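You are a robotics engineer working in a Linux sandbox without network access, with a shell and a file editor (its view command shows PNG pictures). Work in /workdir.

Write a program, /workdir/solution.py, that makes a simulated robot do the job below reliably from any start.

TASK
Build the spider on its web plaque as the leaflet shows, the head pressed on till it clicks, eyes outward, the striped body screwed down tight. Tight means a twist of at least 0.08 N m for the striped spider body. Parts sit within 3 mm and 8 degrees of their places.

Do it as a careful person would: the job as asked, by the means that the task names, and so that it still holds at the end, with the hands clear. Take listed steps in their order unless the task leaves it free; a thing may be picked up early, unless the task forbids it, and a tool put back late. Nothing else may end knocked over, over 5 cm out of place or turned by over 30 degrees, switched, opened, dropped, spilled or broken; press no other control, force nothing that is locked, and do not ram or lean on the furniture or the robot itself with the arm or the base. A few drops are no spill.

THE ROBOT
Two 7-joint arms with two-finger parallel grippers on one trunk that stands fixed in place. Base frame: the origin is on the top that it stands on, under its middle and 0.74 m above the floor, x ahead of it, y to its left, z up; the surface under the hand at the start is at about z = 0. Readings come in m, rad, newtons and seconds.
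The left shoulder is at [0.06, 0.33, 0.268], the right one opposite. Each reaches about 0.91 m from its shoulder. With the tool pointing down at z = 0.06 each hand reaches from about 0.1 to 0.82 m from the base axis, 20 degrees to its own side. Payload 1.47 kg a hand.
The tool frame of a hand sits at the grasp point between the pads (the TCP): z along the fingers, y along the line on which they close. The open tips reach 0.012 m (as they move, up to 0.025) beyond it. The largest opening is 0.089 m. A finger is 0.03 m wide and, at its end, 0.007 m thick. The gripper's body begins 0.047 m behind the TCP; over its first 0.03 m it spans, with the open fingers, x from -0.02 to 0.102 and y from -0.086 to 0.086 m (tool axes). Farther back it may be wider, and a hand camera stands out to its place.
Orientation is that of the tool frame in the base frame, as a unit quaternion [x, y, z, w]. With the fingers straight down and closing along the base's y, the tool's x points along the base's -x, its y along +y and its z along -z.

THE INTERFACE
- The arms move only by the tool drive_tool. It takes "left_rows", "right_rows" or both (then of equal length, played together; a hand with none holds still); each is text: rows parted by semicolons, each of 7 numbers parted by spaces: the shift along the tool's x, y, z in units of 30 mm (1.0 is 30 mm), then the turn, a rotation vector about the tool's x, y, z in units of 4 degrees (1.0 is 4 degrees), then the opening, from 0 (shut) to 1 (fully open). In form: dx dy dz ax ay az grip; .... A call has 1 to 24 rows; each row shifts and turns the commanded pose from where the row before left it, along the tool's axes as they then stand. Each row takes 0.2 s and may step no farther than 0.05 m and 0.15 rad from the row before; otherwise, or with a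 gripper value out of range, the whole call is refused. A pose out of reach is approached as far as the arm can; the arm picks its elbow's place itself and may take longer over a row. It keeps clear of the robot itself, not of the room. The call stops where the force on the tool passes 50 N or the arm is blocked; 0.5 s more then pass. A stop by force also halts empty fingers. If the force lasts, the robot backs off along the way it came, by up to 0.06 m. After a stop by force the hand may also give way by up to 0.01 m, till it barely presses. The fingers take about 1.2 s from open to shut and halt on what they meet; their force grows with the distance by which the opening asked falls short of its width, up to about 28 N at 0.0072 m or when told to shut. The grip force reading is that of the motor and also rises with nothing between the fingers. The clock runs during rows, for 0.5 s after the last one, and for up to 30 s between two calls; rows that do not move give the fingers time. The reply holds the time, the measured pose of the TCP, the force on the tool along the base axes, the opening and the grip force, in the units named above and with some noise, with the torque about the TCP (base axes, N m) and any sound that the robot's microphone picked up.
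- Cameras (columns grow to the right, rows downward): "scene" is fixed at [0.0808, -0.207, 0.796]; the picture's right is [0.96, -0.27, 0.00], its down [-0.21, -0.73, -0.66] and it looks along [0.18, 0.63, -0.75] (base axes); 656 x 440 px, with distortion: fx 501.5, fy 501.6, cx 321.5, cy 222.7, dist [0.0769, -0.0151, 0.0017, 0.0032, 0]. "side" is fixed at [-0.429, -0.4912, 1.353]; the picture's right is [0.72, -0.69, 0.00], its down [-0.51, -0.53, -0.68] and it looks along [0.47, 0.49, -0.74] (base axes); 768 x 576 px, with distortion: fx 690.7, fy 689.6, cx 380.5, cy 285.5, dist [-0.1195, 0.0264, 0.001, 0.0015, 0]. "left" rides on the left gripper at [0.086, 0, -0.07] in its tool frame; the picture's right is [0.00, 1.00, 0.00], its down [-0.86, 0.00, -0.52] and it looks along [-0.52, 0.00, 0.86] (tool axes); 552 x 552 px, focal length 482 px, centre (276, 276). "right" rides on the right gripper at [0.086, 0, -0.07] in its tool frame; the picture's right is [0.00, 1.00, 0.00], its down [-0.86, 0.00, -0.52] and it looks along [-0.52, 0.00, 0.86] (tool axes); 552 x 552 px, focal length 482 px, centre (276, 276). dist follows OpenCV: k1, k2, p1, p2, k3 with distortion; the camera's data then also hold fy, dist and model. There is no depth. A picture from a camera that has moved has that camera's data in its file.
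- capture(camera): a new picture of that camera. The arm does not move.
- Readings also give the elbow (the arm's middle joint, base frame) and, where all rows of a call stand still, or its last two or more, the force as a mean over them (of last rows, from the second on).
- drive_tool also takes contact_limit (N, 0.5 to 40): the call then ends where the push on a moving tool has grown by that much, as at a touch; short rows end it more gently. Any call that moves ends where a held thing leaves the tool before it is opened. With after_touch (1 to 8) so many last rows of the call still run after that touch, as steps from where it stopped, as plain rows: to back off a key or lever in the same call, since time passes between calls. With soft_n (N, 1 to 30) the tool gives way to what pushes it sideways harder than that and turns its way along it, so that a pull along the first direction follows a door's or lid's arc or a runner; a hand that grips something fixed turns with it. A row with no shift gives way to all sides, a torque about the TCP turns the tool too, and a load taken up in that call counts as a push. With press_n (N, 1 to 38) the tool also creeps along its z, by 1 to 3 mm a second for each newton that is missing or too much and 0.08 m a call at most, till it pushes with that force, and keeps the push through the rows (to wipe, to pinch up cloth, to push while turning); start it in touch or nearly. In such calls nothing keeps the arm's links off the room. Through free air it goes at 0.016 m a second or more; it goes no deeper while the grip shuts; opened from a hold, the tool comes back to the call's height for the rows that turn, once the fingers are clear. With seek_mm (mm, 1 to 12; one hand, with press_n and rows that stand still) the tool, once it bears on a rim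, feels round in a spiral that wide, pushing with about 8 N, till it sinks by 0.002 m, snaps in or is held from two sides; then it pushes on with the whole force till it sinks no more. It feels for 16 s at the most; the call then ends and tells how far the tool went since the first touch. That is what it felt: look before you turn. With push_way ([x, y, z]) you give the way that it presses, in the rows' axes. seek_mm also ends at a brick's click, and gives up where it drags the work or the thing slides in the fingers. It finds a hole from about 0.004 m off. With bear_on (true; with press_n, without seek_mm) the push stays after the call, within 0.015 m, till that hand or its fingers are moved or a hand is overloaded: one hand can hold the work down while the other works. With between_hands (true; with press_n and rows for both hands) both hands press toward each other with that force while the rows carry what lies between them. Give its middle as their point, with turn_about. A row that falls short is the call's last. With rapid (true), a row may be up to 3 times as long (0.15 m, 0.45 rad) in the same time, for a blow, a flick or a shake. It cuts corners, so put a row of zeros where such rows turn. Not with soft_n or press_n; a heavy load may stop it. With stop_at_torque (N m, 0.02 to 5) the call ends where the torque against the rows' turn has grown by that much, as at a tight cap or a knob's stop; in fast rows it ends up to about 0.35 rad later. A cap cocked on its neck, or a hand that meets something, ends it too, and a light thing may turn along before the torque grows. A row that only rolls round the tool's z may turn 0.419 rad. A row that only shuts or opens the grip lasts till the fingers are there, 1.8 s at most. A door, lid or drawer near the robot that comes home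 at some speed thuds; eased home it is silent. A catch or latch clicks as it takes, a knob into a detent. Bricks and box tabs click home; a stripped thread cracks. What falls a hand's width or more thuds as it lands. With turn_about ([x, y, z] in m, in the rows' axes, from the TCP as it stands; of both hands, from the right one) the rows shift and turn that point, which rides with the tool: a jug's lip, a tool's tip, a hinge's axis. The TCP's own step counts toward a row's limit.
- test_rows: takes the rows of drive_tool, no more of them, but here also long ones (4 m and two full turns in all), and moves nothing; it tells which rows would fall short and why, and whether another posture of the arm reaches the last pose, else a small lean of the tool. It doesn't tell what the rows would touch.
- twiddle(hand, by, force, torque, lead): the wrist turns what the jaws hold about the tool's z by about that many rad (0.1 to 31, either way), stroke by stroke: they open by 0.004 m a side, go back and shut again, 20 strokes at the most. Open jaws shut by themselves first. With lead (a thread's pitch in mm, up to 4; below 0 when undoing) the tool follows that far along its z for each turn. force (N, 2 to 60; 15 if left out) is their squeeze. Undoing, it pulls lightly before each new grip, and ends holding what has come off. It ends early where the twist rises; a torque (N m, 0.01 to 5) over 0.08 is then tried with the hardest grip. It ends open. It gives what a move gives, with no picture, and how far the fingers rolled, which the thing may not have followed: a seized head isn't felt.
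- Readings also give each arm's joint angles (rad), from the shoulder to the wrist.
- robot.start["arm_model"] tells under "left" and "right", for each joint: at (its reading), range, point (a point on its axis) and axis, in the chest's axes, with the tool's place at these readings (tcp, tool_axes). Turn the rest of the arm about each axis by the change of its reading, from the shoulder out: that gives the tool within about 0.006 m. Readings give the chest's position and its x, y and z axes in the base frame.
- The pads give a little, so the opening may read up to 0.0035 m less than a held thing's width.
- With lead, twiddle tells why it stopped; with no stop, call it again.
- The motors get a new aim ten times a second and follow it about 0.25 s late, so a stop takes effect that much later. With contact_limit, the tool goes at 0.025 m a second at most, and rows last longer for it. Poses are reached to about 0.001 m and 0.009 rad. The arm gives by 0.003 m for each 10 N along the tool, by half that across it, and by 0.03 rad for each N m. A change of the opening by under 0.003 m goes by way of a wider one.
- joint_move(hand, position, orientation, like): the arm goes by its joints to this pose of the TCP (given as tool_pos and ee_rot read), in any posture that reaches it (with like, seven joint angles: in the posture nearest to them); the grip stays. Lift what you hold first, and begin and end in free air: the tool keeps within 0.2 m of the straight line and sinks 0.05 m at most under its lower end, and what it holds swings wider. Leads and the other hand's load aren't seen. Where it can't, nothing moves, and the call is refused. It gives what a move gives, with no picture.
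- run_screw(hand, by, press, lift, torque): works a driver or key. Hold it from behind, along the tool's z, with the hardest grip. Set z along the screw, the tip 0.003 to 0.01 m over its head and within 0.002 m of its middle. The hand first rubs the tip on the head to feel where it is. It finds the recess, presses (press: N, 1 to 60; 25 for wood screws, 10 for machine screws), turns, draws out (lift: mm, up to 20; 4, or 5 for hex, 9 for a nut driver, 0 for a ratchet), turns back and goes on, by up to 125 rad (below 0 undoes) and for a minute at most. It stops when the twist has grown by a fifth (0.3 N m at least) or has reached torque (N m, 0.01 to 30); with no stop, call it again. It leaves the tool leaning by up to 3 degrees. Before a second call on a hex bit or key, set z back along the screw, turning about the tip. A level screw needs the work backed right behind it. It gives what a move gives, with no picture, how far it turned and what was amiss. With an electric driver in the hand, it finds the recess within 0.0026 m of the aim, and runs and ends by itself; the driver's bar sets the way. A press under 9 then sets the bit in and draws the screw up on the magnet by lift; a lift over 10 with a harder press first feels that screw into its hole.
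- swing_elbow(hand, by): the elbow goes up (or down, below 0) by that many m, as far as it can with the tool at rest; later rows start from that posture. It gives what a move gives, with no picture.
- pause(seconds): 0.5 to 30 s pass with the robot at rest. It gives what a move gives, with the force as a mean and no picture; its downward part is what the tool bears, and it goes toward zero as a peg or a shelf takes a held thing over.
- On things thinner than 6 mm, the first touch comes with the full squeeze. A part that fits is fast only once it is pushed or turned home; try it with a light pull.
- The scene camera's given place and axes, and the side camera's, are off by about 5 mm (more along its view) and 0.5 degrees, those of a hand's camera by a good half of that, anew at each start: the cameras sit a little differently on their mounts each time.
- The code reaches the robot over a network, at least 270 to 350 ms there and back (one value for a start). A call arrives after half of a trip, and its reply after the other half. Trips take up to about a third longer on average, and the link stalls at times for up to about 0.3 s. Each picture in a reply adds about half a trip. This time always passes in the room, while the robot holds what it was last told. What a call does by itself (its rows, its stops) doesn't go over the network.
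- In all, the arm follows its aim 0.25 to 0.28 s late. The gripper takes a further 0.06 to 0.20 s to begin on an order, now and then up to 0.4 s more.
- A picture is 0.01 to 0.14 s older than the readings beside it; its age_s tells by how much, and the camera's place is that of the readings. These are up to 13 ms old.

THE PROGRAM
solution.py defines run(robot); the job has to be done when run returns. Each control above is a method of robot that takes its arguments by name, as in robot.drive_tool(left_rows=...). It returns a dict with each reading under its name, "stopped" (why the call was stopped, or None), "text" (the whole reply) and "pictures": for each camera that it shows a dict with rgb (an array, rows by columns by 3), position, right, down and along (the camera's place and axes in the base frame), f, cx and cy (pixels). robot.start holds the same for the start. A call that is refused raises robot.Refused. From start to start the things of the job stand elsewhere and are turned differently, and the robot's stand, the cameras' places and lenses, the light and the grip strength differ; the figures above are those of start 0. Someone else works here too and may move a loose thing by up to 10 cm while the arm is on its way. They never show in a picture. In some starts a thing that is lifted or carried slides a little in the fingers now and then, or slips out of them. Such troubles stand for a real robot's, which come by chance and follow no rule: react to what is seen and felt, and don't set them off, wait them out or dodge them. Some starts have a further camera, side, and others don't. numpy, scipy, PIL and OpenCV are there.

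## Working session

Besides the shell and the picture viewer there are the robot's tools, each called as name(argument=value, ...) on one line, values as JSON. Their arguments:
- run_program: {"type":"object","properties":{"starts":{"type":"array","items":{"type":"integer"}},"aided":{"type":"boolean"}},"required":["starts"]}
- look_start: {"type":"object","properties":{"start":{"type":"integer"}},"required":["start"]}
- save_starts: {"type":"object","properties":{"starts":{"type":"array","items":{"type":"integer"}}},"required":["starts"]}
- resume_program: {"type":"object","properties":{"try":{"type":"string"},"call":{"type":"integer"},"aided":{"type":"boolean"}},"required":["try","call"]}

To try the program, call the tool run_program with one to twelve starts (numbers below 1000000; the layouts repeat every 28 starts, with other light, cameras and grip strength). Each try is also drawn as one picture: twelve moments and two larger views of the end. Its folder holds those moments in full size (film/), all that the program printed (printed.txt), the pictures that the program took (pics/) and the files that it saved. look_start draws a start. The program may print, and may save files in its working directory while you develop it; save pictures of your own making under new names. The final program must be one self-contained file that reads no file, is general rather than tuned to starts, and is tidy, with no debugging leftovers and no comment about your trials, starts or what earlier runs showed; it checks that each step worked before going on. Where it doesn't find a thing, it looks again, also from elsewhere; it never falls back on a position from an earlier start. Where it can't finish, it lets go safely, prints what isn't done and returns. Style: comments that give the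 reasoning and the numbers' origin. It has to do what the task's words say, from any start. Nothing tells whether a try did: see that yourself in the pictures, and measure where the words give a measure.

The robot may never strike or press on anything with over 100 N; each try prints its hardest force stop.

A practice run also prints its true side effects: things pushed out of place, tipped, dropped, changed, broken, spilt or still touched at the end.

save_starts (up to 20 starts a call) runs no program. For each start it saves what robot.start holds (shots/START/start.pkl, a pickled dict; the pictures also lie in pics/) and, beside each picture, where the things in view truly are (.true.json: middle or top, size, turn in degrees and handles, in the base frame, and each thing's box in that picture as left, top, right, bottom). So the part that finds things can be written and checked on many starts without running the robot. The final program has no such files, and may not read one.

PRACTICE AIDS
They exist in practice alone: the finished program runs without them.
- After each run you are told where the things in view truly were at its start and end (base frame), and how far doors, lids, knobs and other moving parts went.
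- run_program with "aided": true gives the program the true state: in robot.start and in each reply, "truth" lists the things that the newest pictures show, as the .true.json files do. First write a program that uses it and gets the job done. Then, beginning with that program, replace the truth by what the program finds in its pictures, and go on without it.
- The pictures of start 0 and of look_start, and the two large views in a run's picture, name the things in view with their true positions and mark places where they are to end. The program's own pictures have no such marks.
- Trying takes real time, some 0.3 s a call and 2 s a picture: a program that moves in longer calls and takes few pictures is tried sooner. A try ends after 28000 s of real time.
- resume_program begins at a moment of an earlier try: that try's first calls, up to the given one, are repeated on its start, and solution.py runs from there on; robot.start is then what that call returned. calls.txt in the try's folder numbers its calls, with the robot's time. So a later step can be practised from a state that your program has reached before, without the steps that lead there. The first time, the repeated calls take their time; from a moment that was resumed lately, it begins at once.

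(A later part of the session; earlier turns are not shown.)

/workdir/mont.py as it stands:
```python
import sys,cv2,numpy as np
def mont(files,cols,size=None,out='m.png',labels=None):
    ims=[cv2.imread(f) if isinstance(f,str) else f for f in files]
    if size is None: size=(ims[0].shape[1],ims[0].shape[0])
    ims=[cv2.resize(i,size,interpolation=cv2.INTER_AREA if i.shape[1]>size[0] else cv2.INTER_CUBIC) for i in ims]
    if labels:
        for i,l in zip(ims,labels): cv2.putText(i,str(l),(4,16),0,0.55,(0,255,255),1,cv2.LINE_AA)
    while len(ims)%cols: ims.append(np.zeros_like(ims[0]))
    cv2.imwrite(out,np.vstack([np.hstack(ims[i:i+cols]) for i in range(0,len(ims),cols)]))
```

View /workdir/pics/m0.png

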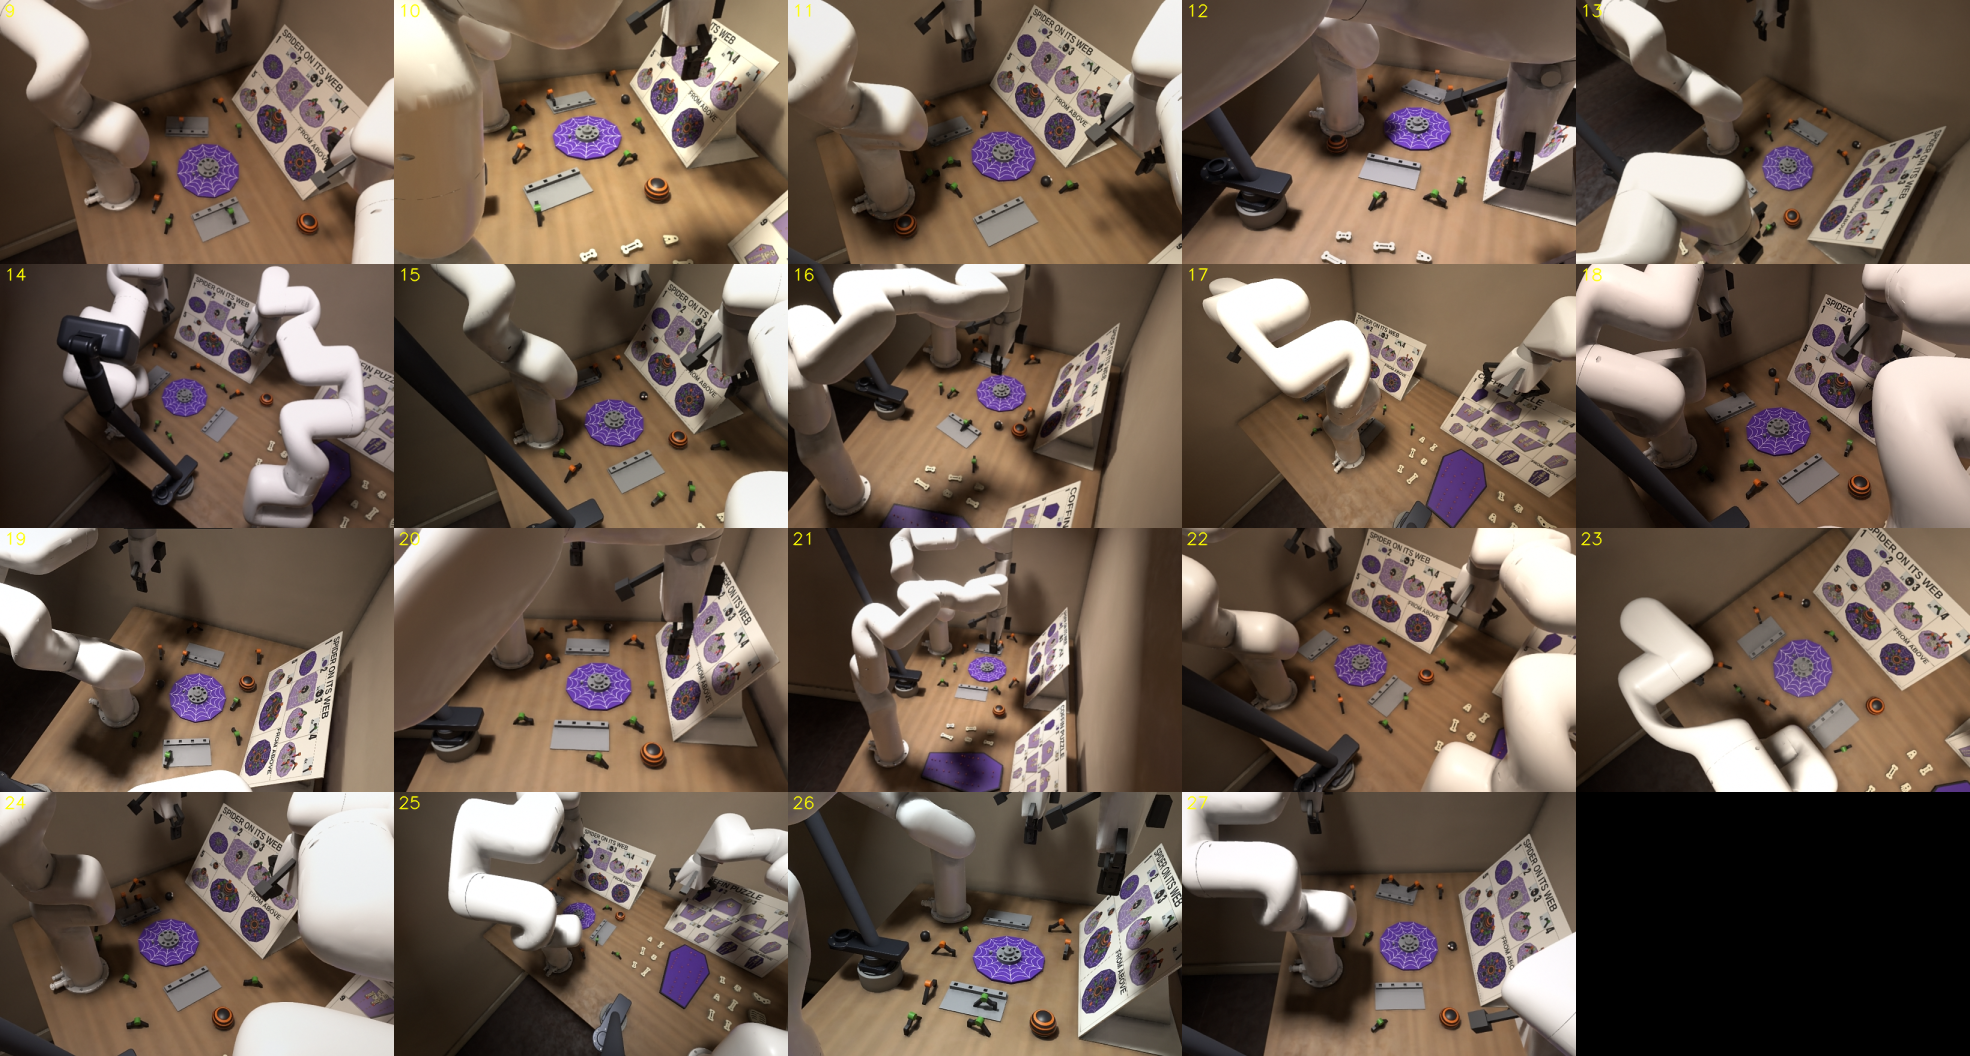

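```bash
mkdir -p /workdir/dev; cd /workdir; cat > dev/base0.py <<'E'
import numpy as np, cv2, time
from scipy.spatial.transform import Rotation as Rot
def Rdown(yaw,pitch=0,roll=0):
    # yaw: heading of the direction the camera looks toward (-tool x)
    return Rot.from_euler('z',yaw,degrees=True)*Rot.from_euler('y',-pitch,degrees=True)*Rot.from_euler('x',roll,degrees=True)*Rot.from_quat([0,1,0,0])
class H:
    def __init__(s,robot,hand):
        s.r=robot; s.h=hand; s.last=robot.start; s.grip=1.0
    def pose(s):
        return np.array(s.last[s.h+'_tool_pos']),Rot.from_quat(s.last[s.h+'_ee_rot'])
    def rows(s,p,R,step=0.045,astep=0.14,grip=None,n=None):
        p0,R0=s.pose(); p=np.array(p,float)
        rv=(R0.inv()*R).as_rotvec()
        n=n or max(1,int(np.ceil(max(np.linalg.norm(p-p0)/step,np.linalg.norm(rv)/astep))))
        g=s.grip if grip is None else grip
        out=[]
        for i in range(n):
            Ri=R0*Rot.from_rotvec(rv*i/n)
            d=Ri.inv().apply((p-p0)/n)/0.03; a=np.degrees(rv/n)/4
            out.append(' '.join('%.5f'%v for v in [*d,*a,g]))
        return out
    def go(s,p,R,step=0.045,grip=None,**kw):
        rows=s.rows(p,R,step,grip=grip)
        if grip is not None: s.grip=grip
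        for i in range(0,len(rows),24):
            s.last=s.r.drive_tool(**{s.h+'_rows':';'.join(rows[i:i+24])},**kw)
        s.show('go',p)
        return s.last
    def jm(s,p,R,**kw):
        s.last=s.r.joint_move(hand=s.h,position=list(map(float,p)),orientation=list(map(float,R.as_quat())),**kw); s.show('jm',p); return s.last
    def setgrip(s,g,n=1):
        s.grip=g; s.last=s.r.drive_tool(**{s.h+'_rows':';'.join(['0 0 0 0 0 0 %.4f'%g]*n)}); s.show('grip',s.pose()[0]); return s.last
    def show(s,w,p):
        l=s.last;h=s.h
        print(w,h,'t=%.1f'%l['time'],np.round(p,4),'err',np.round((s.pose()[0]-p)*1000,1),'F',l[h+'_force'],'T',l[h+'_ft_torque'],'gap',l[h+'_finger_gap'],l[h+'_finger_force'],'q',l[h+'_joint angles'],l['stopped'],list(l.get('pictures',{})))
    def look(s,target,dist,yaw,pitch,jm=False):
        R=Rdown(yaw,pitch)
        along=R.apply([-0.517,0,0.856]); cam=np.array(target)-dist*along
        p=cam-R.apply([0.086,0,-0.07])
        (s.jm if jm else s.go)(p,R)
        return s.r.capture(camera=s.h)
E
cat dev/base0.py > solution.py; cat >> solution.py <<'E'
def run(robot):
    import os; print(os.getcwd(), os.listdir('.'))
    L=H(robot,'left'); Rr=H(robot,'right')
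    print(robot.start.get('truth'))
    Rr.go([0.35,-0.2,0.33],Rdown(0))
    print(Rr.last['text']); print(Rr.last.keys())
    L.go([0.33,0.34,0.3],Rdown(0))
    r=L.look([0.575,0.343,0.13],0.36,0,20); print(r['text']); print(r.keys())
    L.look([0.60,0.45,0.18],0.22,0,20)
    L.look([0.60,0.35,0.18],0.22,0,20)
    L.look([0.60,0.24,0.18],0.22,0,20)
    L.look([0.555,0.22,0.07],0.2,0,20)
    L.look([0.555,0.35,0.07],0.2,0,20)
    L.look([0.555,0.47,0.07],0.2,0,20)
    L.go([0.36,0.33,0.2],Rdown(0))
    L.look([0.353,0.33,0.02],0.25,0,-31)
    L.look([0.353,0.33,0.02],0.17,0,-31)
    L.look([0.353,0.33,0.02],0.16,0,0)
    L.look([0.353,0.33,0.02],0.17,0,20)
    for c in ['scene','side']: robot.capture(camera=c)
E
```

```text
(no output)
```

run_program(starts=[0], aided=true)

```text
start 0: the program ran to its end; ended at 34 s after 27 calls; force stops 0; side effects: none; picture: runs/004_start0/film.png
truly, at the start (base frame, m): web plaque middle [0.353, 0.33, 0.02], turned -86.0 degrees; long spider leg middle [0.482, 0.324, 0.021], turned -105.0 degrees; long spider leg middle [0.386, 0.577, 0.021], turned 167.0 degrees; long spider leg middle [0.295, 0.582, 0.021], turned -111.0 degrees; short spider leg middle [0.356, 0.052, 0.019], turned 77.0 degrees; short spider leg middle [0.216, 0.235, 0.019], turned 92.0 degrees; short spider leg middle [0.174, 0.352, 0.019], turned -37.0 degrees; short spider leg middle [0.363, 0.158, 0.023], turned 113.0 degrees; spider head middle [0.458, 0.562, 0.014], turned -79.0 degrees; striped spider body middle [0.459, 0.098, 0.021], turned 93.0 degrees; long leg holder middle [0.29, 0.484, 0.007], turned 90.0 degrees; spider leaflet middle [0.621, 0.343, 0.133], turned -90.0 degrees; flat skeleton foot middle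 [0.41, -0.07, 0.006], turned -93.0 degrees; shin bone middle [0.33, -0.07, 0.006], turned -76.0 degrees; short leg holder middle [0.32, 0.165, 0.007], turned -90.0 degrees; upper arm bone middle [0.41, -0.125, 0.006], turned -97.0 degrees
truly, at the end (base frame, m): web plaque middle [0.353, 0.33, 0.02], turned -86.0 degrees; long spider leg middle [0.482, 0.324, 0.021], turned -105.0 degrees; long spider leg middle [0.131, 0.432, 0.021], turned 14.0 degrees; short spider leg middle [0.356, 0.052, 0.019], turned 77.0 degrees; short spider leg middle [0.216, 0.235, 0.019], turned 92.0 degrees; short spider leg middle [0.174, 0.352, 0.019], turned -37.0 degrees; short spider leg middle [0.363, 0.158, 0.023], turned 113.0 degrees; spider head middle [0.458, 0.562, 0.014], turned -79.0 degrees; striped spider body middle [0.459, 0.098, 0.021], turned 93.0 degrees; long leg holder middle [0.29, 0.484, 0.007], turned 90.0 degrees; short leg holder middle [0.32, 0.165, 0.007], turned -90.0 degrees; spider leaflet middle [0.621, 0.343, 0.133], turned -90.0 degrees; coffin plaque middle [0.34, -0.26, 0.01], turned -90.0 degrees; flat skeleton hand middle [0.33, -0.125, 0.006], turned -96.0 degrees; upper arm bone middle [0.41, -0.125, 0.006], turned -97.0 degrees; thigh bone middle [0.245, -0.125, 0.006], turned -103.0 degrees
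', 'right_finger_force', 'right_joint angles', 'right_elbow', "right joints allow a turn about the tool's z of", 'chest position', 'chest axes', 'truth', 'pictures'])
go left t=4.4 [0.33 0.34 0.3 ] err [-1.4 -0.3 -5.8] F [1.2, -0.3, 0.5] T [-0.01, -0.02, -0.02] gap 0.0886 0.0 q [-0.677, -0.843, 0.442, 2.457, 0.323, 1.477, 2.738] None []
go left t=5.9 [0.3995 0.343  0.3196] err [-0.7 -0.2  6. ] F [0.0, 0.7, 0.1] T [-0.02, 0.01, -0.03] gap 0.0886 0.0 q [-0.661, -0.857, 0.421, 2.485, 0.469, 1.168, 2.695] None []
taken
dict_keys(['stopped', 'text', 'taken', 'truth', 'pictures'])
go left t=8.1 [0.5335 0.45   0.2817] err [ 3.2 -0.4 -0.6] F [0.0, 0.9, 0.1] T [-0.01, -0.01, 0.0] gap 0.0886 0.0 q [-0.86, -0.223, 0.545, 2.197, 0.302, 0.822, 2.665] None []
go left t=10.9 [0.5335 0.35   0.2817] err [-0.5  2.3 -1.8] F [-0.2, 0.7, 0.7] T [-0.01, 0.04, 0.0] gap 0.0886 0.0 q [-0.771, -0.335, 0.661, 2.272, 0.328, 0.803, 2.85] None []
go left t=12.8 [0.5335 0.24   0.2817] err [-2.9  0.5  2.1] F [0.2, -0.3, 0.0] T [0.0, 0.02, -0.01] gap 0.0886 0.1 q [-0.796, -0.408, 0.909, 2.232, 0.37, 0.841, 3.067] None []
go left t=14.9 [0.504  0.22   0.1591] err [-1.7  0.9 -0.5] F [0.3, -0.1, -0.8] T [-0.02, 0.0, 0.01] gap 0.0886 0.0 q [-1.063, -0.525, 1.347, 2.477, 0.791, 0.574, 2.85] None []
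go left t=17.8 [0.504  0.35   0.1591] err [ 3.3 -2.2 -0.8] F [0.1, -0.5, -0.6] T [-0.02, -0.04, 0.0] gap 0.0886 0.1 q [-1.178, -0.374, 1.164, 2.524, 0.728, 0.517, 2.562] None []
go left t=19.9 [0.504  0.47   0.1591] err [-3.6 -1.8  0.4] F [0.3, -0.2, 0.3] T [0.02, 0.01, 0.0] gap 0.0886 0.0 q [-1.335, -0.197, 1.016, 2.473, 0.586, 0.504, 2.363] None []
go left t=22.4 [0.36 0.33 0.2 ] err [ 4.1 -0.4  0.1] F [0.5, 0.8, 0.1] T [-0.01, 0.02, -0.03] gap 0.0886 0.0 q [-0.967, -0.843, 0.829, 2.587, 0.609, 1.265, 2.597] None []
go left t=24.9 [0.3901 0.33   0.1657] err [0.5 1.1 2.4] F [0.3, 0.0, -0.8] T [-0.02, 0.0, 0.0] gap 0.0886 0.1 q [-1.78, -0.419, 1.662, 2.126, 0.3, 1.543, 2.815] None []
go left t=26.8 [0.3903 0.33   0.0857] err [-2.2  1.6  0.2] F [0.5, 0.0, 0.3] T [-0.02, 0.01, -0.01] gap 0.0886 0.0 q [-1.974, -0.553, 1.895, 2.211, 0.442, 1.365, 2.737] None []
go left t=29.0 [0.3563 0.33   0.087 ] err [ 1.3 -0.9  0.4] F [-0.9, 0.4, 0.8] T [0.0, 0.05, 0.02] gap 0.0886 0.0 q [-1.009, -0.646, 1.108, 2.78, 0.792, 0.857, 2.562] None []
go left t=32.4 [0.3254 0.33   0.0903] err [ 6.7  0.6 -2. ] F [0.6, -0.1, 0.3] T [0.0, 0.0, 0.02] gap 0.0886 0.0 q [-0.262, -0.679, 0.485, 3.128, 0.653, 0.421, 2.735] None []
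```

```bash
cd /workdir; ls runs/004_start0 runs/004_start0/pics; cat runs/004_start0/calls.txt | cut -c1-150| head; cut -c1-400 runs/004_start0/printed.txt | head -30
```

```text
runs/004_start0:
calls.txt
film
film.png
pics
printed.txt
solution.py

runs/004_start0/pics:
000_left.json
000_left.png
000_right.json
000_right.png
000_scene.json
000_scene.png
000_side.json
000_side.png
005_left.json
005_left.png
007_left.json
007_left.png
009_left.json
009_left.png
012_left.json
012_left.png
014_left.json
014_left.png
017_left.json
017_left.png
019_left.json
019_left.png
023_left.json
023_left.png
025_left.json
025_left.png
027_left.json
027_left.png
030_left.json
030_left.png
031_scene.json
031_scene.png
032_side.json
032_side.png
1 2.8 s drive_tool
2 4.4 s drive_tool
3 5.9 s drive_tool
4 6.2 s capture
5 8.1 s drive_tool
6 8.5 s capture
7 10.9 s drive_tool
8 11.2 s capture
9 12.8 s drive_tool
10 13.2 s capture
/workdir/runs/004_start0 ['.link', 'solution.py', 'printed.txt', 'pics']
[{'name': 'web plaque', 'centre': [0.353, 0.33, 0.02], 'size': [0.182, 0.182, 0.04], 'yaw': -86.0, 'tilt': 0, 'foot_top_z': [0.0, 0.04]}, {'name': 'long spider leg', 'centre': [0.482, 0.324, 0.021], 'size': [0.066, 0.013, 0.042], 'yaw': -105.0, 'tilt': 0, 'foot_top_z': [0.0, 0.043]}, {'name': 'long spider leg', 'centre': [0.386, 0.577, 0.021], 'size': [0.066, 0.013, 0.042], 'yaw': 167.0, 'tilt': 0
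go right t=2.8 [ 0.35 -0.2   0.33] err [ 0.1 -0.9 -1.3] F [0.3, -0.5, 0.1] T [-0.02, 0.0, 0.0] gap 0.0888 0.0 q [0.599, -0.557, -0.133, 2.257, -0.072, 1.438, -2.648] None []
time: 2.8
left_tool_pos: [0.4081, 0.4941, 0.264]
left_ee_rot: [0.0, 1.0, 0.0, 0.0]
left_force: [-0.4, -0.7, -0.3]
left_ft_torque: [0.05, 0.0, -0.02]
left_finger_gap: 0.0886
left_finger_force: 0.0
left_joint angles: [-0.88, -0.333, 0.389, 2.246, 0.133, 1.208, 2.585]
left_elbow: [0.0455, 0.2826, 0.5602]
right_tool_pos: [0.3501, -0.2009, 0.3287]
right_ee_rot: [0.0, 1.0, 0.0, 0.0]
right_force: [0.3, -0.5, 0.1]
right_ft_torque: [-0.02, 0.0, 0.0]
right_finger_gap: 0.0888
right_finger_force: 0.0
right_joint angles: [0.599, -0.557, -0.133, 2.257, -0.072, 1.438, -2.648]
right_elbow: [-0.0248, -0.3991, 0.5427]
right joints allow a turn about the tool's z of: [6.283, -1.745]
chest position: [0.0001, -0.0001, 0.2682]
chest axes: [[1.0, 0.0, 0.0], [0.0, 1.0, 0.0], [0.0, 0.0, 1.0]]
dict_keys(['stopped', 'text', 'time', 'left_tool_pos', 'left_ee_rot', 'left_force', 'left_ft_torque', 'left_finger_gap', 'left_finger_force', 'left_joint angles', 'left_elbow', 'right_tool_pos', 'right_ee_rot', 'right_force', 'right_ft_torque', 'right_finger_gap', 'right_finger_force', 'right_joint angles', 'right_elbow', "right joints allow a turn about the tool's z of", 'chest position', 'chest 
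go left t=4.4 [0.33 0.34 0.3 ] err [-1.4 -0.3 -5.8] F [1.2, -0.3, 0.5] T [-0.01, -0.02, -0.02] gap 0.0886 0.0 q [-0.677, -0.843, 0.442, 2.457, 0.323, 1.477, 2.738] None []
go left t=5.9 [0.3995 0.343  0.3196] err [-0.7 -0.2  6. ] F [0.0, 0.7, 0.1] T [-0.02, 0.01, -0.03] gap 0.0886 0.0 q [-0.661, -0.857, 0.421, 2.485, 0.469, 1.168, 2.695] None []
taken
dict_keys(['stopped', 'text', 'taken', 'truth', 'pictures'])
go left t=8.1 [0.5335 0.45   0.2817] err [ 3.2 -0.4 -0.6] F [0.0, 0.9, 0.1] T [-0.01, -0.01, 0.0] gap 0.0886 0.0 q [-0.86, -0.223, 0.545, 2.197, 0.302, 0.822, 2.665] None []
go left t=10.9 [0.5335 0.35   0.2817] err [-0.5  2.3 -1.8] F [-0.2, 0.7, 0.7] T [-0.01, 0.04, 0.0] gap 0.0886 0.0 q [-0.771, -0.335, 0.661, 2.272, 0.328, 0.803, 2.85] None []
```

```bash
cd /workdir; python3 -c "
from mont import *
R=lambda n: cv2.rotate(cv2.imread(f'runs/004_start0/pics/{n}_left.png'),cv2.ROTATE_180)[:,::1]
mont([R(n) for n in ['007','009','012','019','017','014']],3,(660,660),'pics/m0.png')
mont([R(n) for n in ['023','025','027','030']],2,(828,828),'pics/m1.png')
mont([R('005')],1,(1104,1104),'pics/m2.png')
"
```

```text
(no output)
```

View /workdir/pics/m2.png

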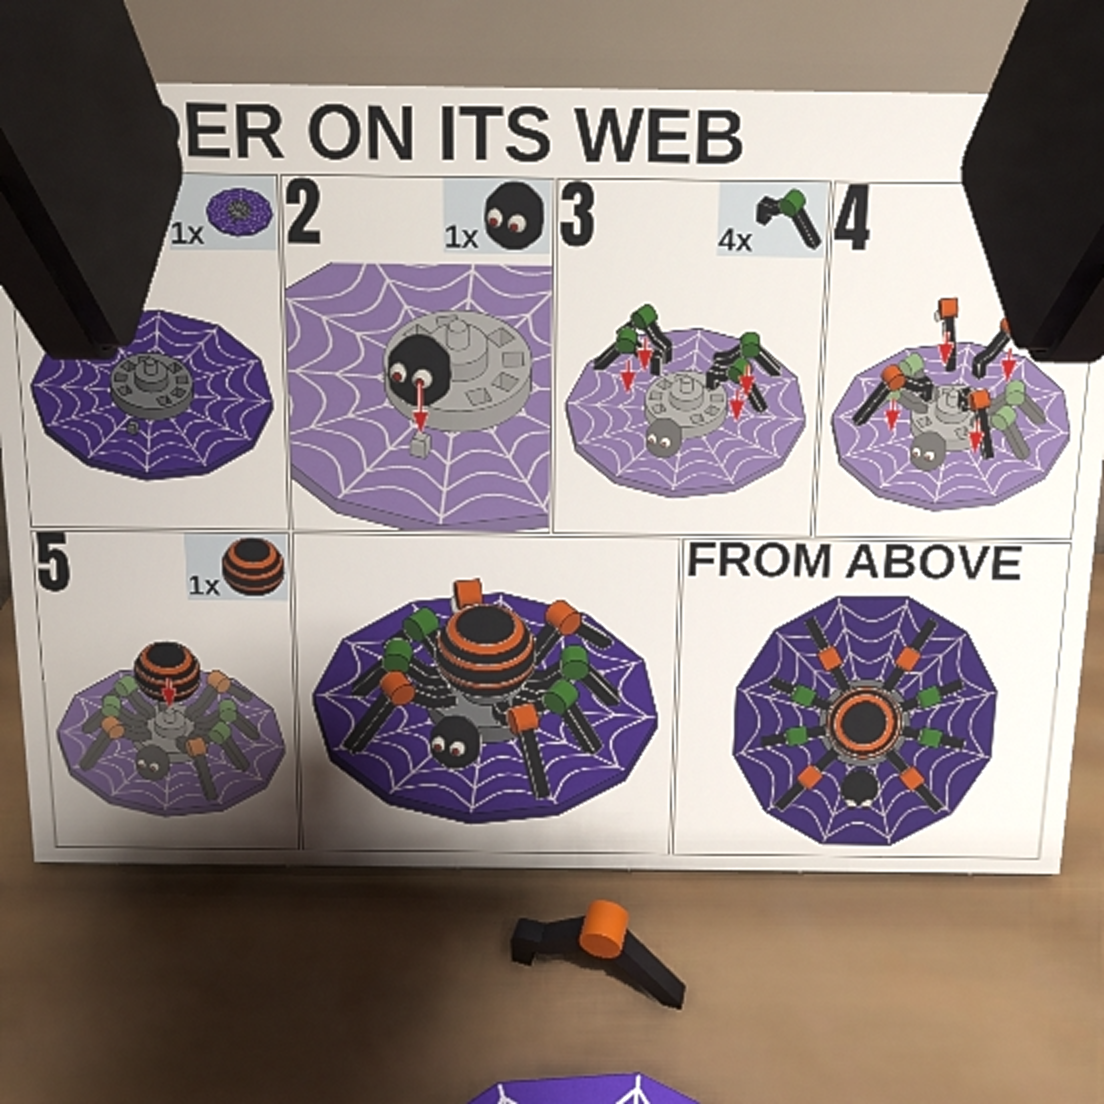

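View /workdir/pics/m0.png

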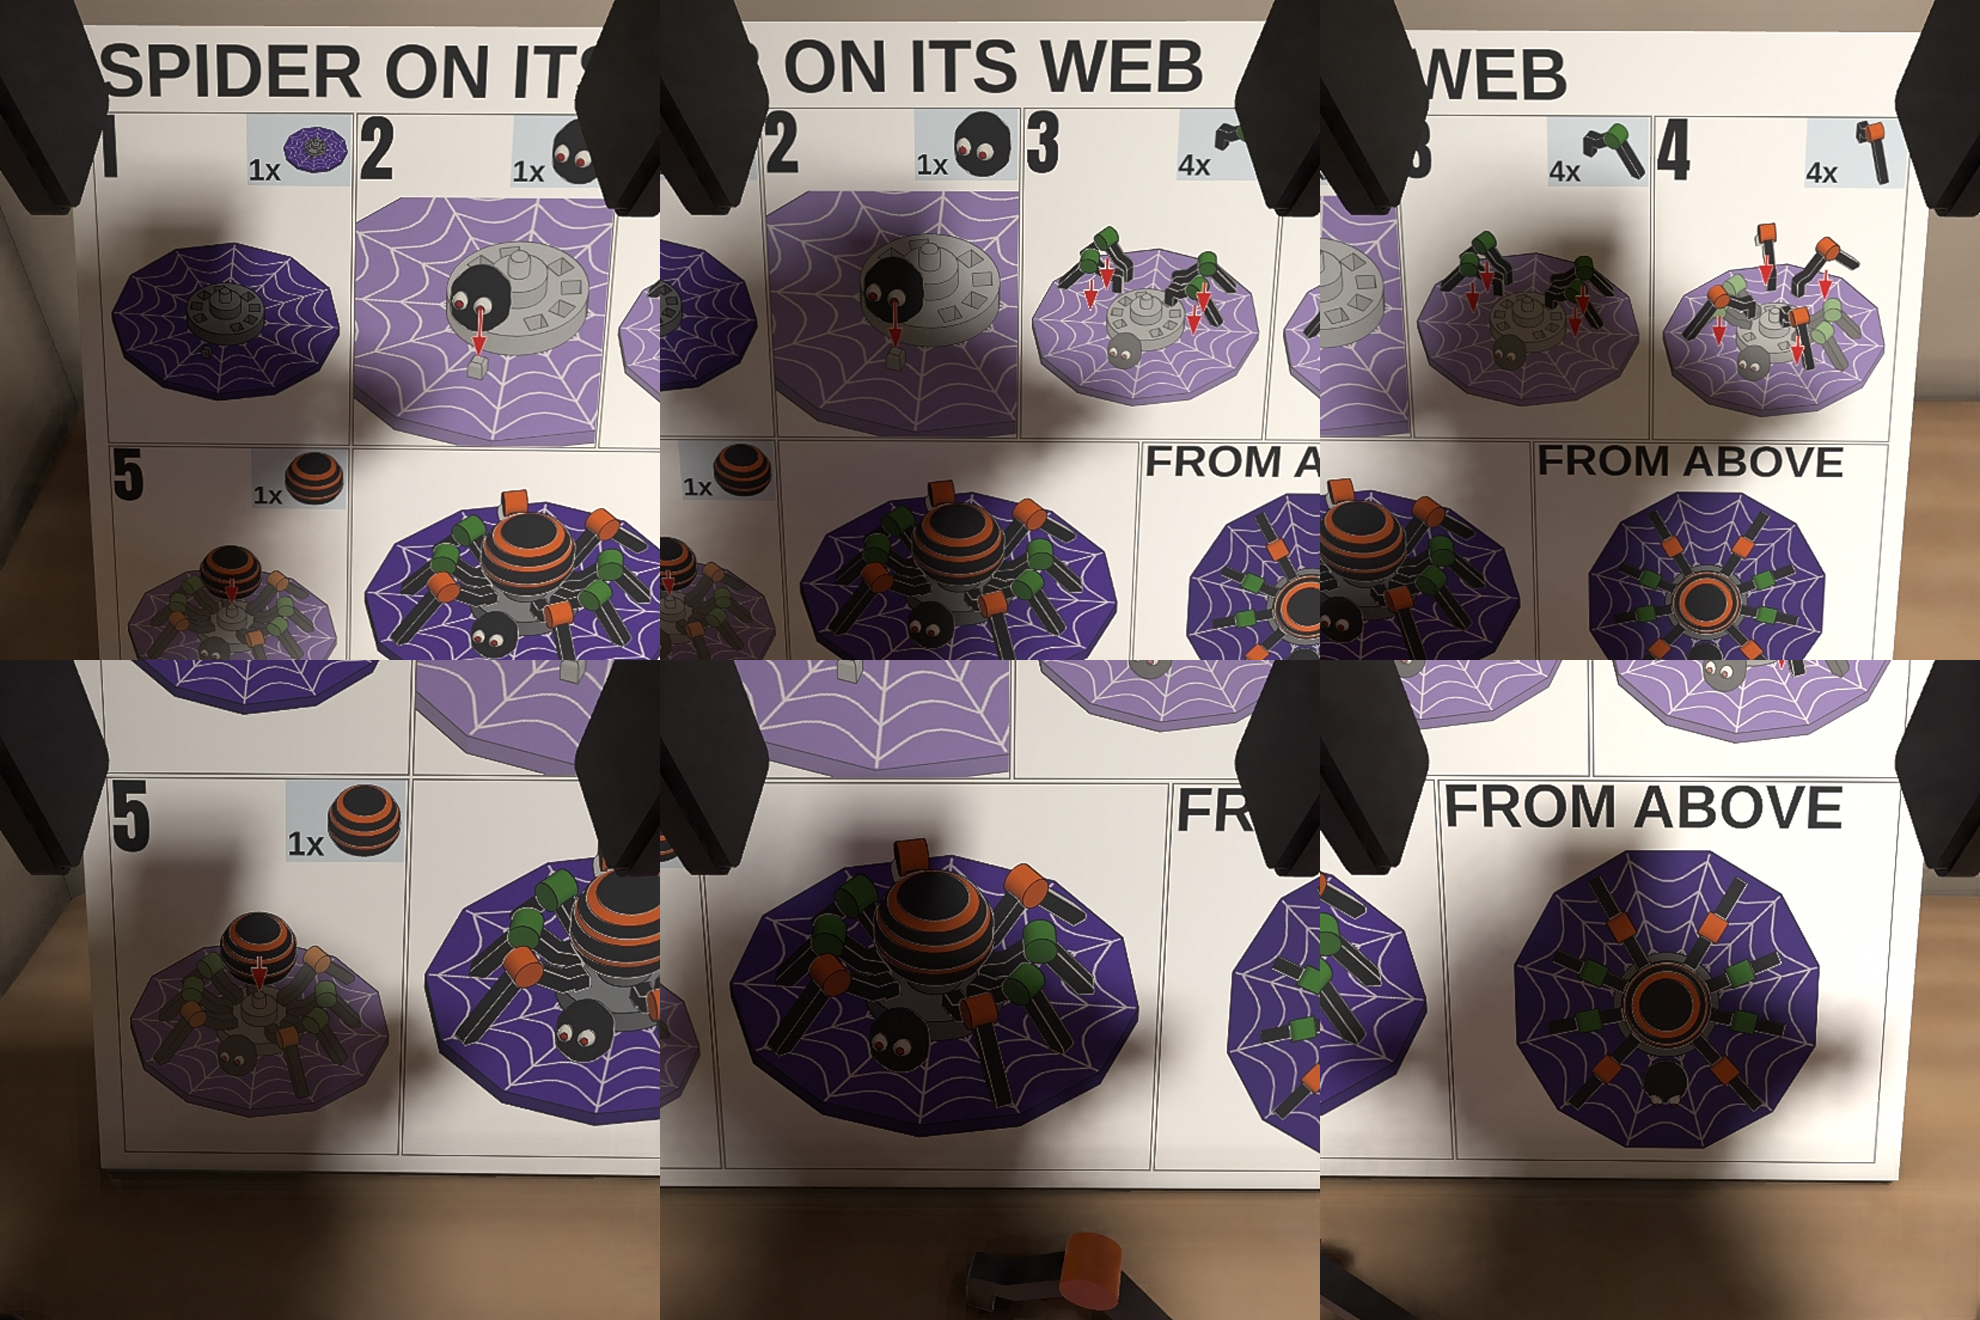

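View /workdir/pics/m1.png

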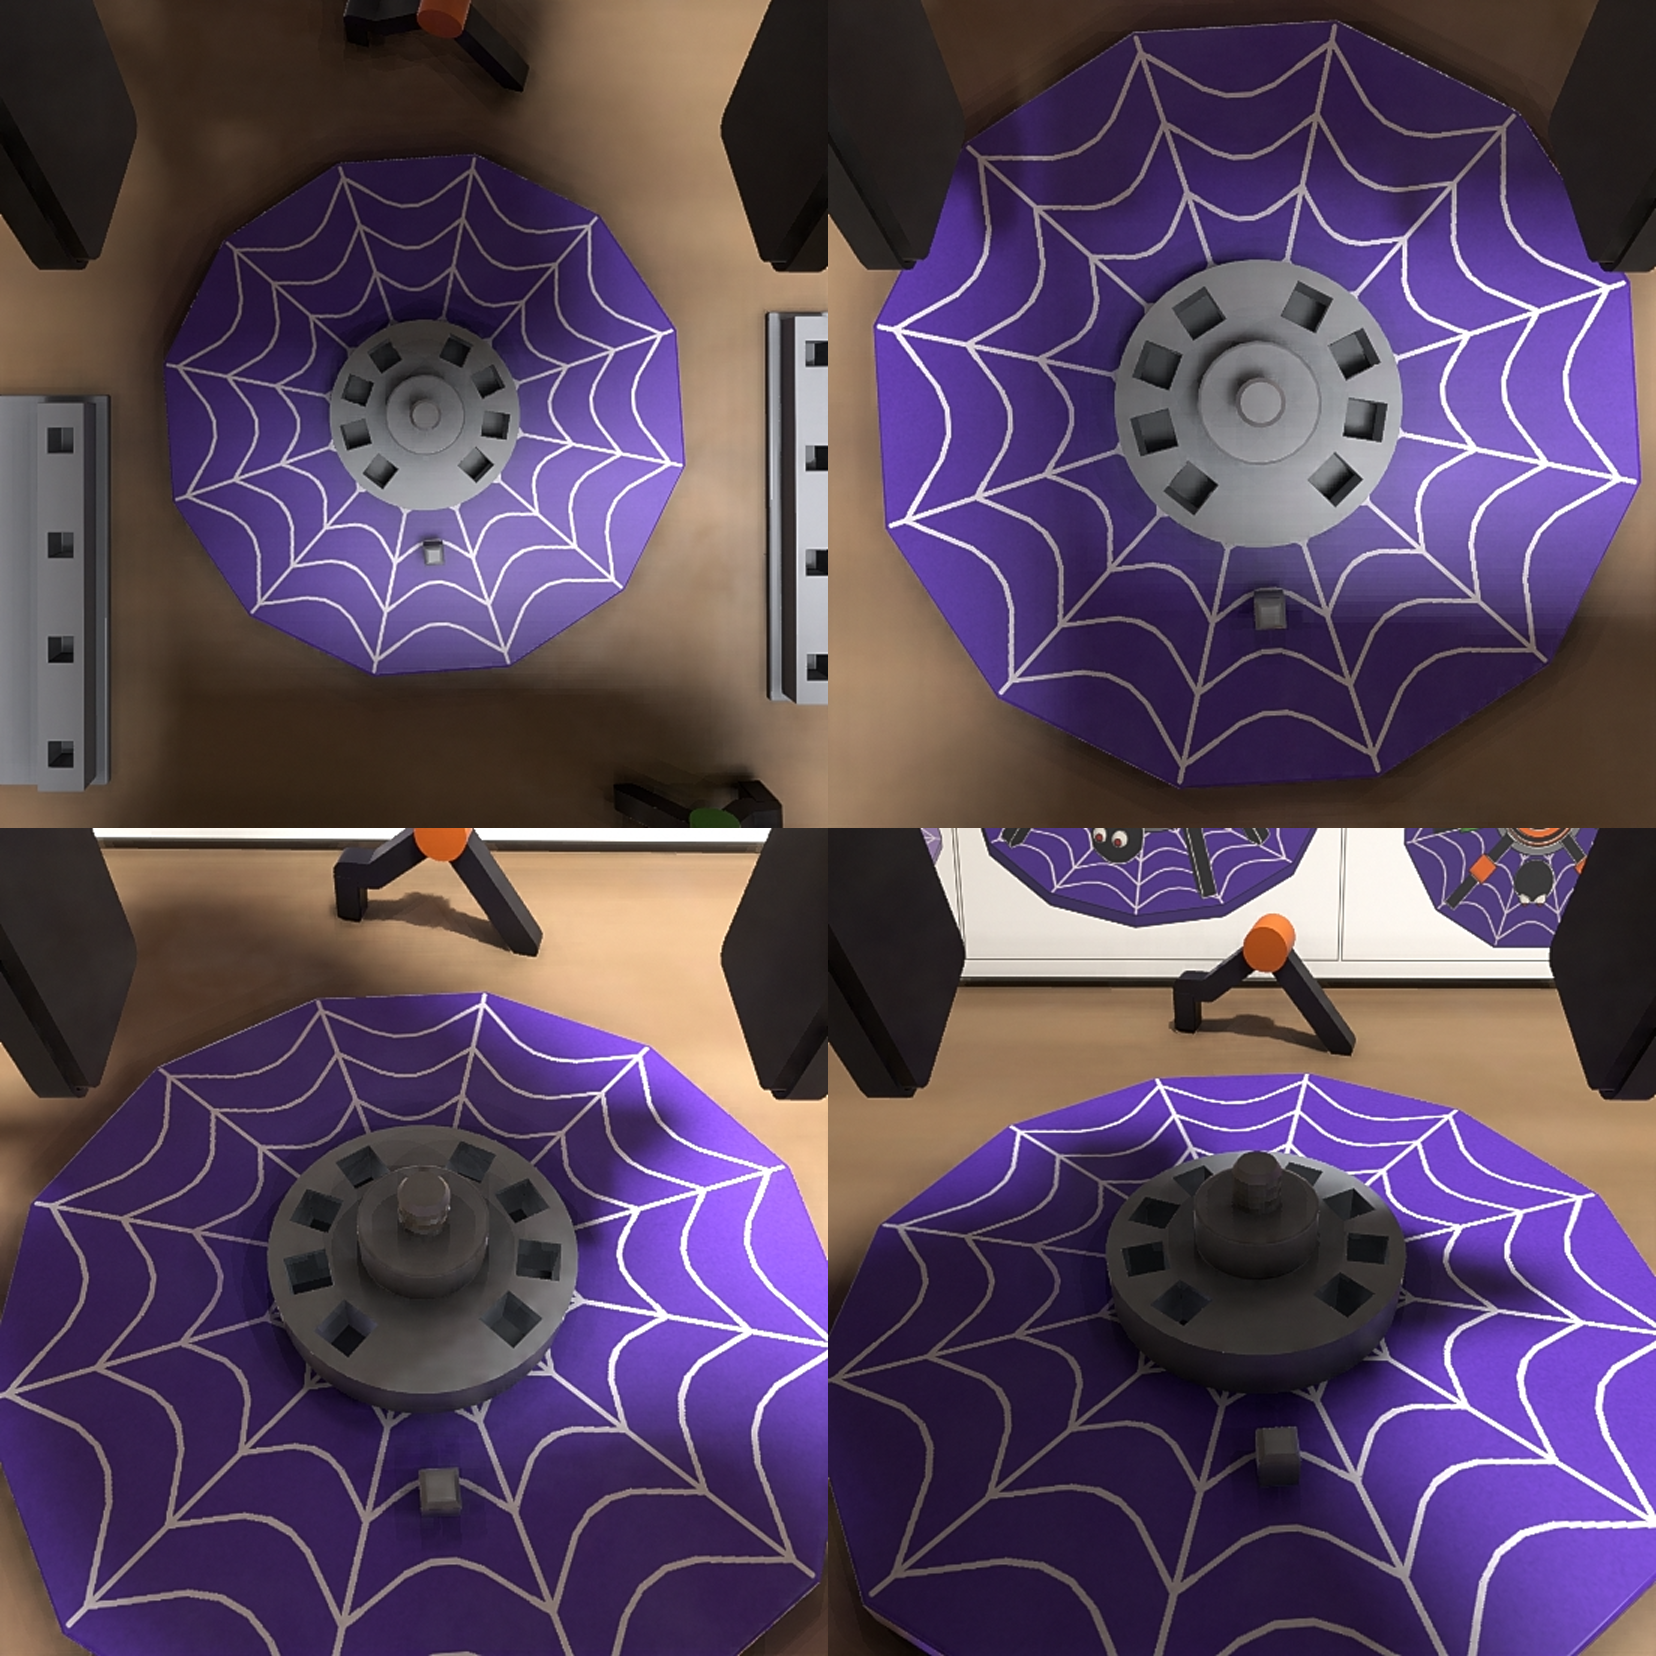

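```bash
cd /workdir; cat dev/base0.py > solution.py; cat >> solution.py <<'E'
def run(robot):
    L=H(robot,'left'); Rr=H(robot,'right')
    def settle(h,p):
        for i in range(2):
            h.last=robot.pause(seconds=0.5); h.show('pause',p)
    p=[0.35,-0.2,0.33]
    Rr.go(p,Rdown(0)); settle(Rr,p)
    p=[0.33,0.34,0.3]
    L.go(p,Rdown(0)); settle(L,p)
    # does a call start from the commanded or the measured pose?
    for i in range(3):
        L.last=robot.drive_tool(left_rows='0 1.5 0 0 0 0 1;0 1.5 0 0 0 0 1' if i%2==0 else '0 -1.5 0 0 0 0 1;0 -1.5 0 0 0 0 1'); L.show('step',p)
    settle(L,p)
    for i in range(3):
        L.last=robot.drive_tool(left_rows='0 0 0 0 0 0 1'); L.show('zero',p)
    r=robot.test_rows(left_rows='5 0 8 0 0 0 1;3 0 0 0 0 0 1'); print(r)
    r=robot.test_rows(left_rows='0 0 0 0 0 30 1;0 0 0 0 0 30 1'); print(r)
    r=robot.test_rows(left_rows='0 0 0 0 0 -30 1;0 0 0 0 0 -30 1'); print(r)
    r=robot.test_rows(left_rows='1 0 0 0 0 0 1'); print(r)
    def look(h,*a):
        h.last=robot.pause(seconds=0.5)
        R=Rdown(a[2],a[3]); along=R.apply([-0.517,0,0.856]); p=np.array(a[0])-a[1]*along-R.apply([0.086,0,-0.07])
        h.go(p,R); h.last=robot.pause(seconds=0.5); robot.capture(camera=h.h)
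    T=[0.386,0.577,0.02]
    L.go([0.37,0.5,0.2],Rdown(45))
    for yaw,pitch,d in [(77,-31,.16),(77,0,.15),(77,25,.17),(40,10,.16),(120,10,.16)]: look(L,T,d,yaw,pitch)
    T=[0.458,0.562,0.014]
    for yaw,pitch,d in [(100,20,.17),(50,20,.17),(10,25,.2),(10,0,.15),(10,-31,.15)]: look(L,T,d,yaw,pitch)
    L.go([0.37,0.5,0.25],Rdown(0))
    T=[0.356,0.052,0.02]
    Rr.go([0.35,0.0,0.2],Rdown(0))
    for yaw,pitch,d in [(-13,-31,.16),(-13,0,.15),(-13,30,.17),(30,10,.16),(77,0,.15)]: look(Rr,T,d,yaw,pitch)
    T=[0.459,0.098,0.02]
    for yaw,pitch,d in [(60,-31,.18),(60,0,.17),(60,30,.19),(0,30,.19)]: look(Rr,T,d,yaw,pitch)
E
```

```text
(no output)
```

run_program(starts=[0])

```text
start 0: the program ran to its end; ended at 127 s after 97 calls; force stops 1, the hardest at 50 N; side effects: none; picture: runs/005_start0/film.png
truly, at the start (base frame, m): web plaque middle [0.353, 0.33, 0.02], turned -86.0 degrees; long spider leg middle [0.482, 0.324, 0.021], turned -105.0 degrees; long spider leg middle [0.386, 0.577, 0.021], turned 167.0 degrees; long spider leg middle [0.295, 0.582, 0.021], turned -111.0 degrees; short spider leg middle [0.356, 0.052, 0.019], turned 77.0 degrees; short spider leg middle [0.216, 0.235, 0.019], turned 92.0 degrees; short spider leg middle [0.174, 0.352, 0.019], turned -37.0 degrees; short spider leg middle [0.363, 0.158, 0.023], turned 113.0 degrees; spider head middle [0.458, 0.562, 0.014], turned -79.0 degrees; striped spider body middle [0.459, 0.098, 0.021], turned 93.0 degrees; long leg holder middle [0.29, 0.484, 0.007], turned 90.0 degrees; spider leaflet middle [0.621, 0.343, 0.133], turned -90.0 degrees; flat skeleton foot middle [0.41, -0.07, 0.006], turned -93.0 degrees; shin bone middle [0.33, -0.07, 0.006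], turned -76.0 degrees; short leg holder middle [0.32, 0.165, 0.007], turned -90.0 degrees; upper arm bone middle [0.41, -0.125, 0.006], turned -97.0 degrees
truly, at the end (base frame, m): web plaque middle [0.353, 0.33, 0.02], turned -86.0 degrees; long spider leg middle [0.482, 0.324, 0.021], turned -105.0 degrees; long spider leg middle [0.386, 0.577, 0.021], turned 167.0 degrees; short spider leg middle [0.356, 0.052, 0.019], turned 77.0 degrees; short spider leg middle [0.216, 0.235, 0.019], turned 92.0 degrees; short spider leg middle [0.174, 0.352, 0.019], turned -37.0 degrees; short spider leg middle [0.363, 0.158, 0.023], turned 113.0 degrees; spider head middle [0.458, 0.562, 0.014], turned -79.0 degrees; striped spider body middle [0.459, 0.098, 0.021], turned 93.0 degrees; short leg holder middle [0.32, 0.165, 0.007], turned -90.0 degrees; shin bone middle [0.33, -0.07, 0.006], turned -76.0 degrees; flat skeleton hand middle [0.33, -0.125, 0.006], turned -96.0 degrees; forearm bone middle [0.245, -0.07, 0.006], turned -77.0 degrees; long leg holder middle [0.29, 0.484, 0.007], turned 90.0 degrees; thigh bone middle [0.245, -0.125, 0.006], turned -103.0 degrees; spider leaflet middle [0.621, 0.343, 0.133], turned -90.0 degrees
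6, 1.831, 1.574, 1.662] None []
go left t=68.8 [0.4663 0.5635 0.0724] err [ 0.6  0.7 -2.2] F [0.6, -4.4, 2.2] T [0.37, -0.01, 0.13] gap 0.0886 0.1 q [-2.398, -1.555, 1.452, 2.114, 1.491, 1.662, 1.943] None []
go left t=73.5 [0.4948 0.5685 0.0597] err [-18.1  -5.4   9.4] F [-0.3, -1.2, 0.4] T [0.05, 0.06, -0.02] gap 0.0886 0.1 q [-2.491, -1.569, 1.45, 1.906, 1.347, 1.754, 2.046] stopped in row 3 (left hand): the force on the tool passed its limit at 50 N (the readings are from after the stop); the commanded pose is now the measured one []
go left t=77.3 [0.37 0.5  0.25] err [ 0.  -2.4 -1.9] F [0.1, -0.1, -0.4] T [0.01, 0.0, -0.01] gap 0.0886 0.0 q [-2.189, -1.417, 0.96, 2.271, 1.038, 1.915, 1.682] None []
go right t=80.1 [0.35 0.   0.2 ] err [ 1.5 -0.6  0.2] F [-1.4, -0.3, -0.4] T [-0.01, 0.01, -0.02] gap 0.0888 0.0 q [0.74, -0.068, 0.105, 2.199, 0.009, 1.009, -2.302] None []
go right t=83.5 [0.3923 0.0436 0.0757] err [-0.7 -0.8 -0.1] F [-1.0, 0.2, 0.1] T [0.04, 0.02, -0.01] gap 0.0888 0.1 q [0.586, 0.55, 0.093, 1.763, 0.394, 1.215, -2.45] None []
go right t=89.2 [0.3642 0.0501 0.0784] err [-1.  -0.2 -0.1] F [-0.2, 0.4, -0.1] T [-0.02, 0.03, 0.02] gap 0.0888 0.1 q [0.874, 0.272, 0.023, 2.166, -0.005, 0.703, -2.012] None []
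go right t=93.6 [0.3176 0.0609 0.0845] err [40.8 -9.4 -5.2] F [-0.6, 0.4, 0.6] T [-0.02, -0.05, -0.01] gap 0.0888 0.1 q [0.916, 0.253, 0.007, 2.196, -0.089, 0.67, -1.922] None []
go right t=97.8 [0.3487 0.0478 0.0865] err [ 9.8  3.7 -7.2] F [0.0, 1.0, -0.1] T [0.02, 0.0, -0.01] gap 0.0888 0.0 q [0.913, 0.253, 0.01, 2.197, -0.091, 0.668, -1.944] None []
go right t=104.4 [0.3579 0.0602 0.0784] err [-0.2  1.   0.5] F [0.0, 0.7, -0.4] T [-0.01, -0.02, 0.01] gap 0.0888 0.1 q [-0.129, 0.604, 1.124, 2.107, -0.731, 0.881, -3.058] None []
go right t=109.8 [0.4776 0.1303 0.0957] err [-22.7 -11.3  -0.8] F [0.5, 0.4, -0.3] T [0.03, 0.0, 0.03] gap 0.0888 0.1 q [0.543, 1.339, 1.271, 0.665, -1.148, 2.023, -3.058] None []
go right t=114.9 [0.4581 0.0964 0.0955] err [ 0.5 -0.5 -2.6] F [-0.5, -0.5, -0.6] T [0.02, 0.02, -0.03] gap 0.0888 0.0 q [-0.124, 1.258, 1.477, 1.63, -1.264, 1.466, -2.716] None []
go right t=119.8 [0.4305 0.0487 0.0941] err [-0.5  0.1 -0.7] F [-0.1, 0.6, -0.9] T [0.03, 0.01, 0.04] gap 0.0888 0.0 q [-0.67, 1.325, 1.51, 2.288, -1.752, 0.93, -2.454] None []
go right t=125.1 [0.4021 0.098  0.0941] err [ 10.6 -18.2   1.8] F [-0.5, -0.3, 0.5] T [-0.02, -0.01, 0.0] gap 0.0888 0.1 q [-0.387, 1.206, 1.539, 2.231, -1.833, 1.272, -1.595] None []
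```

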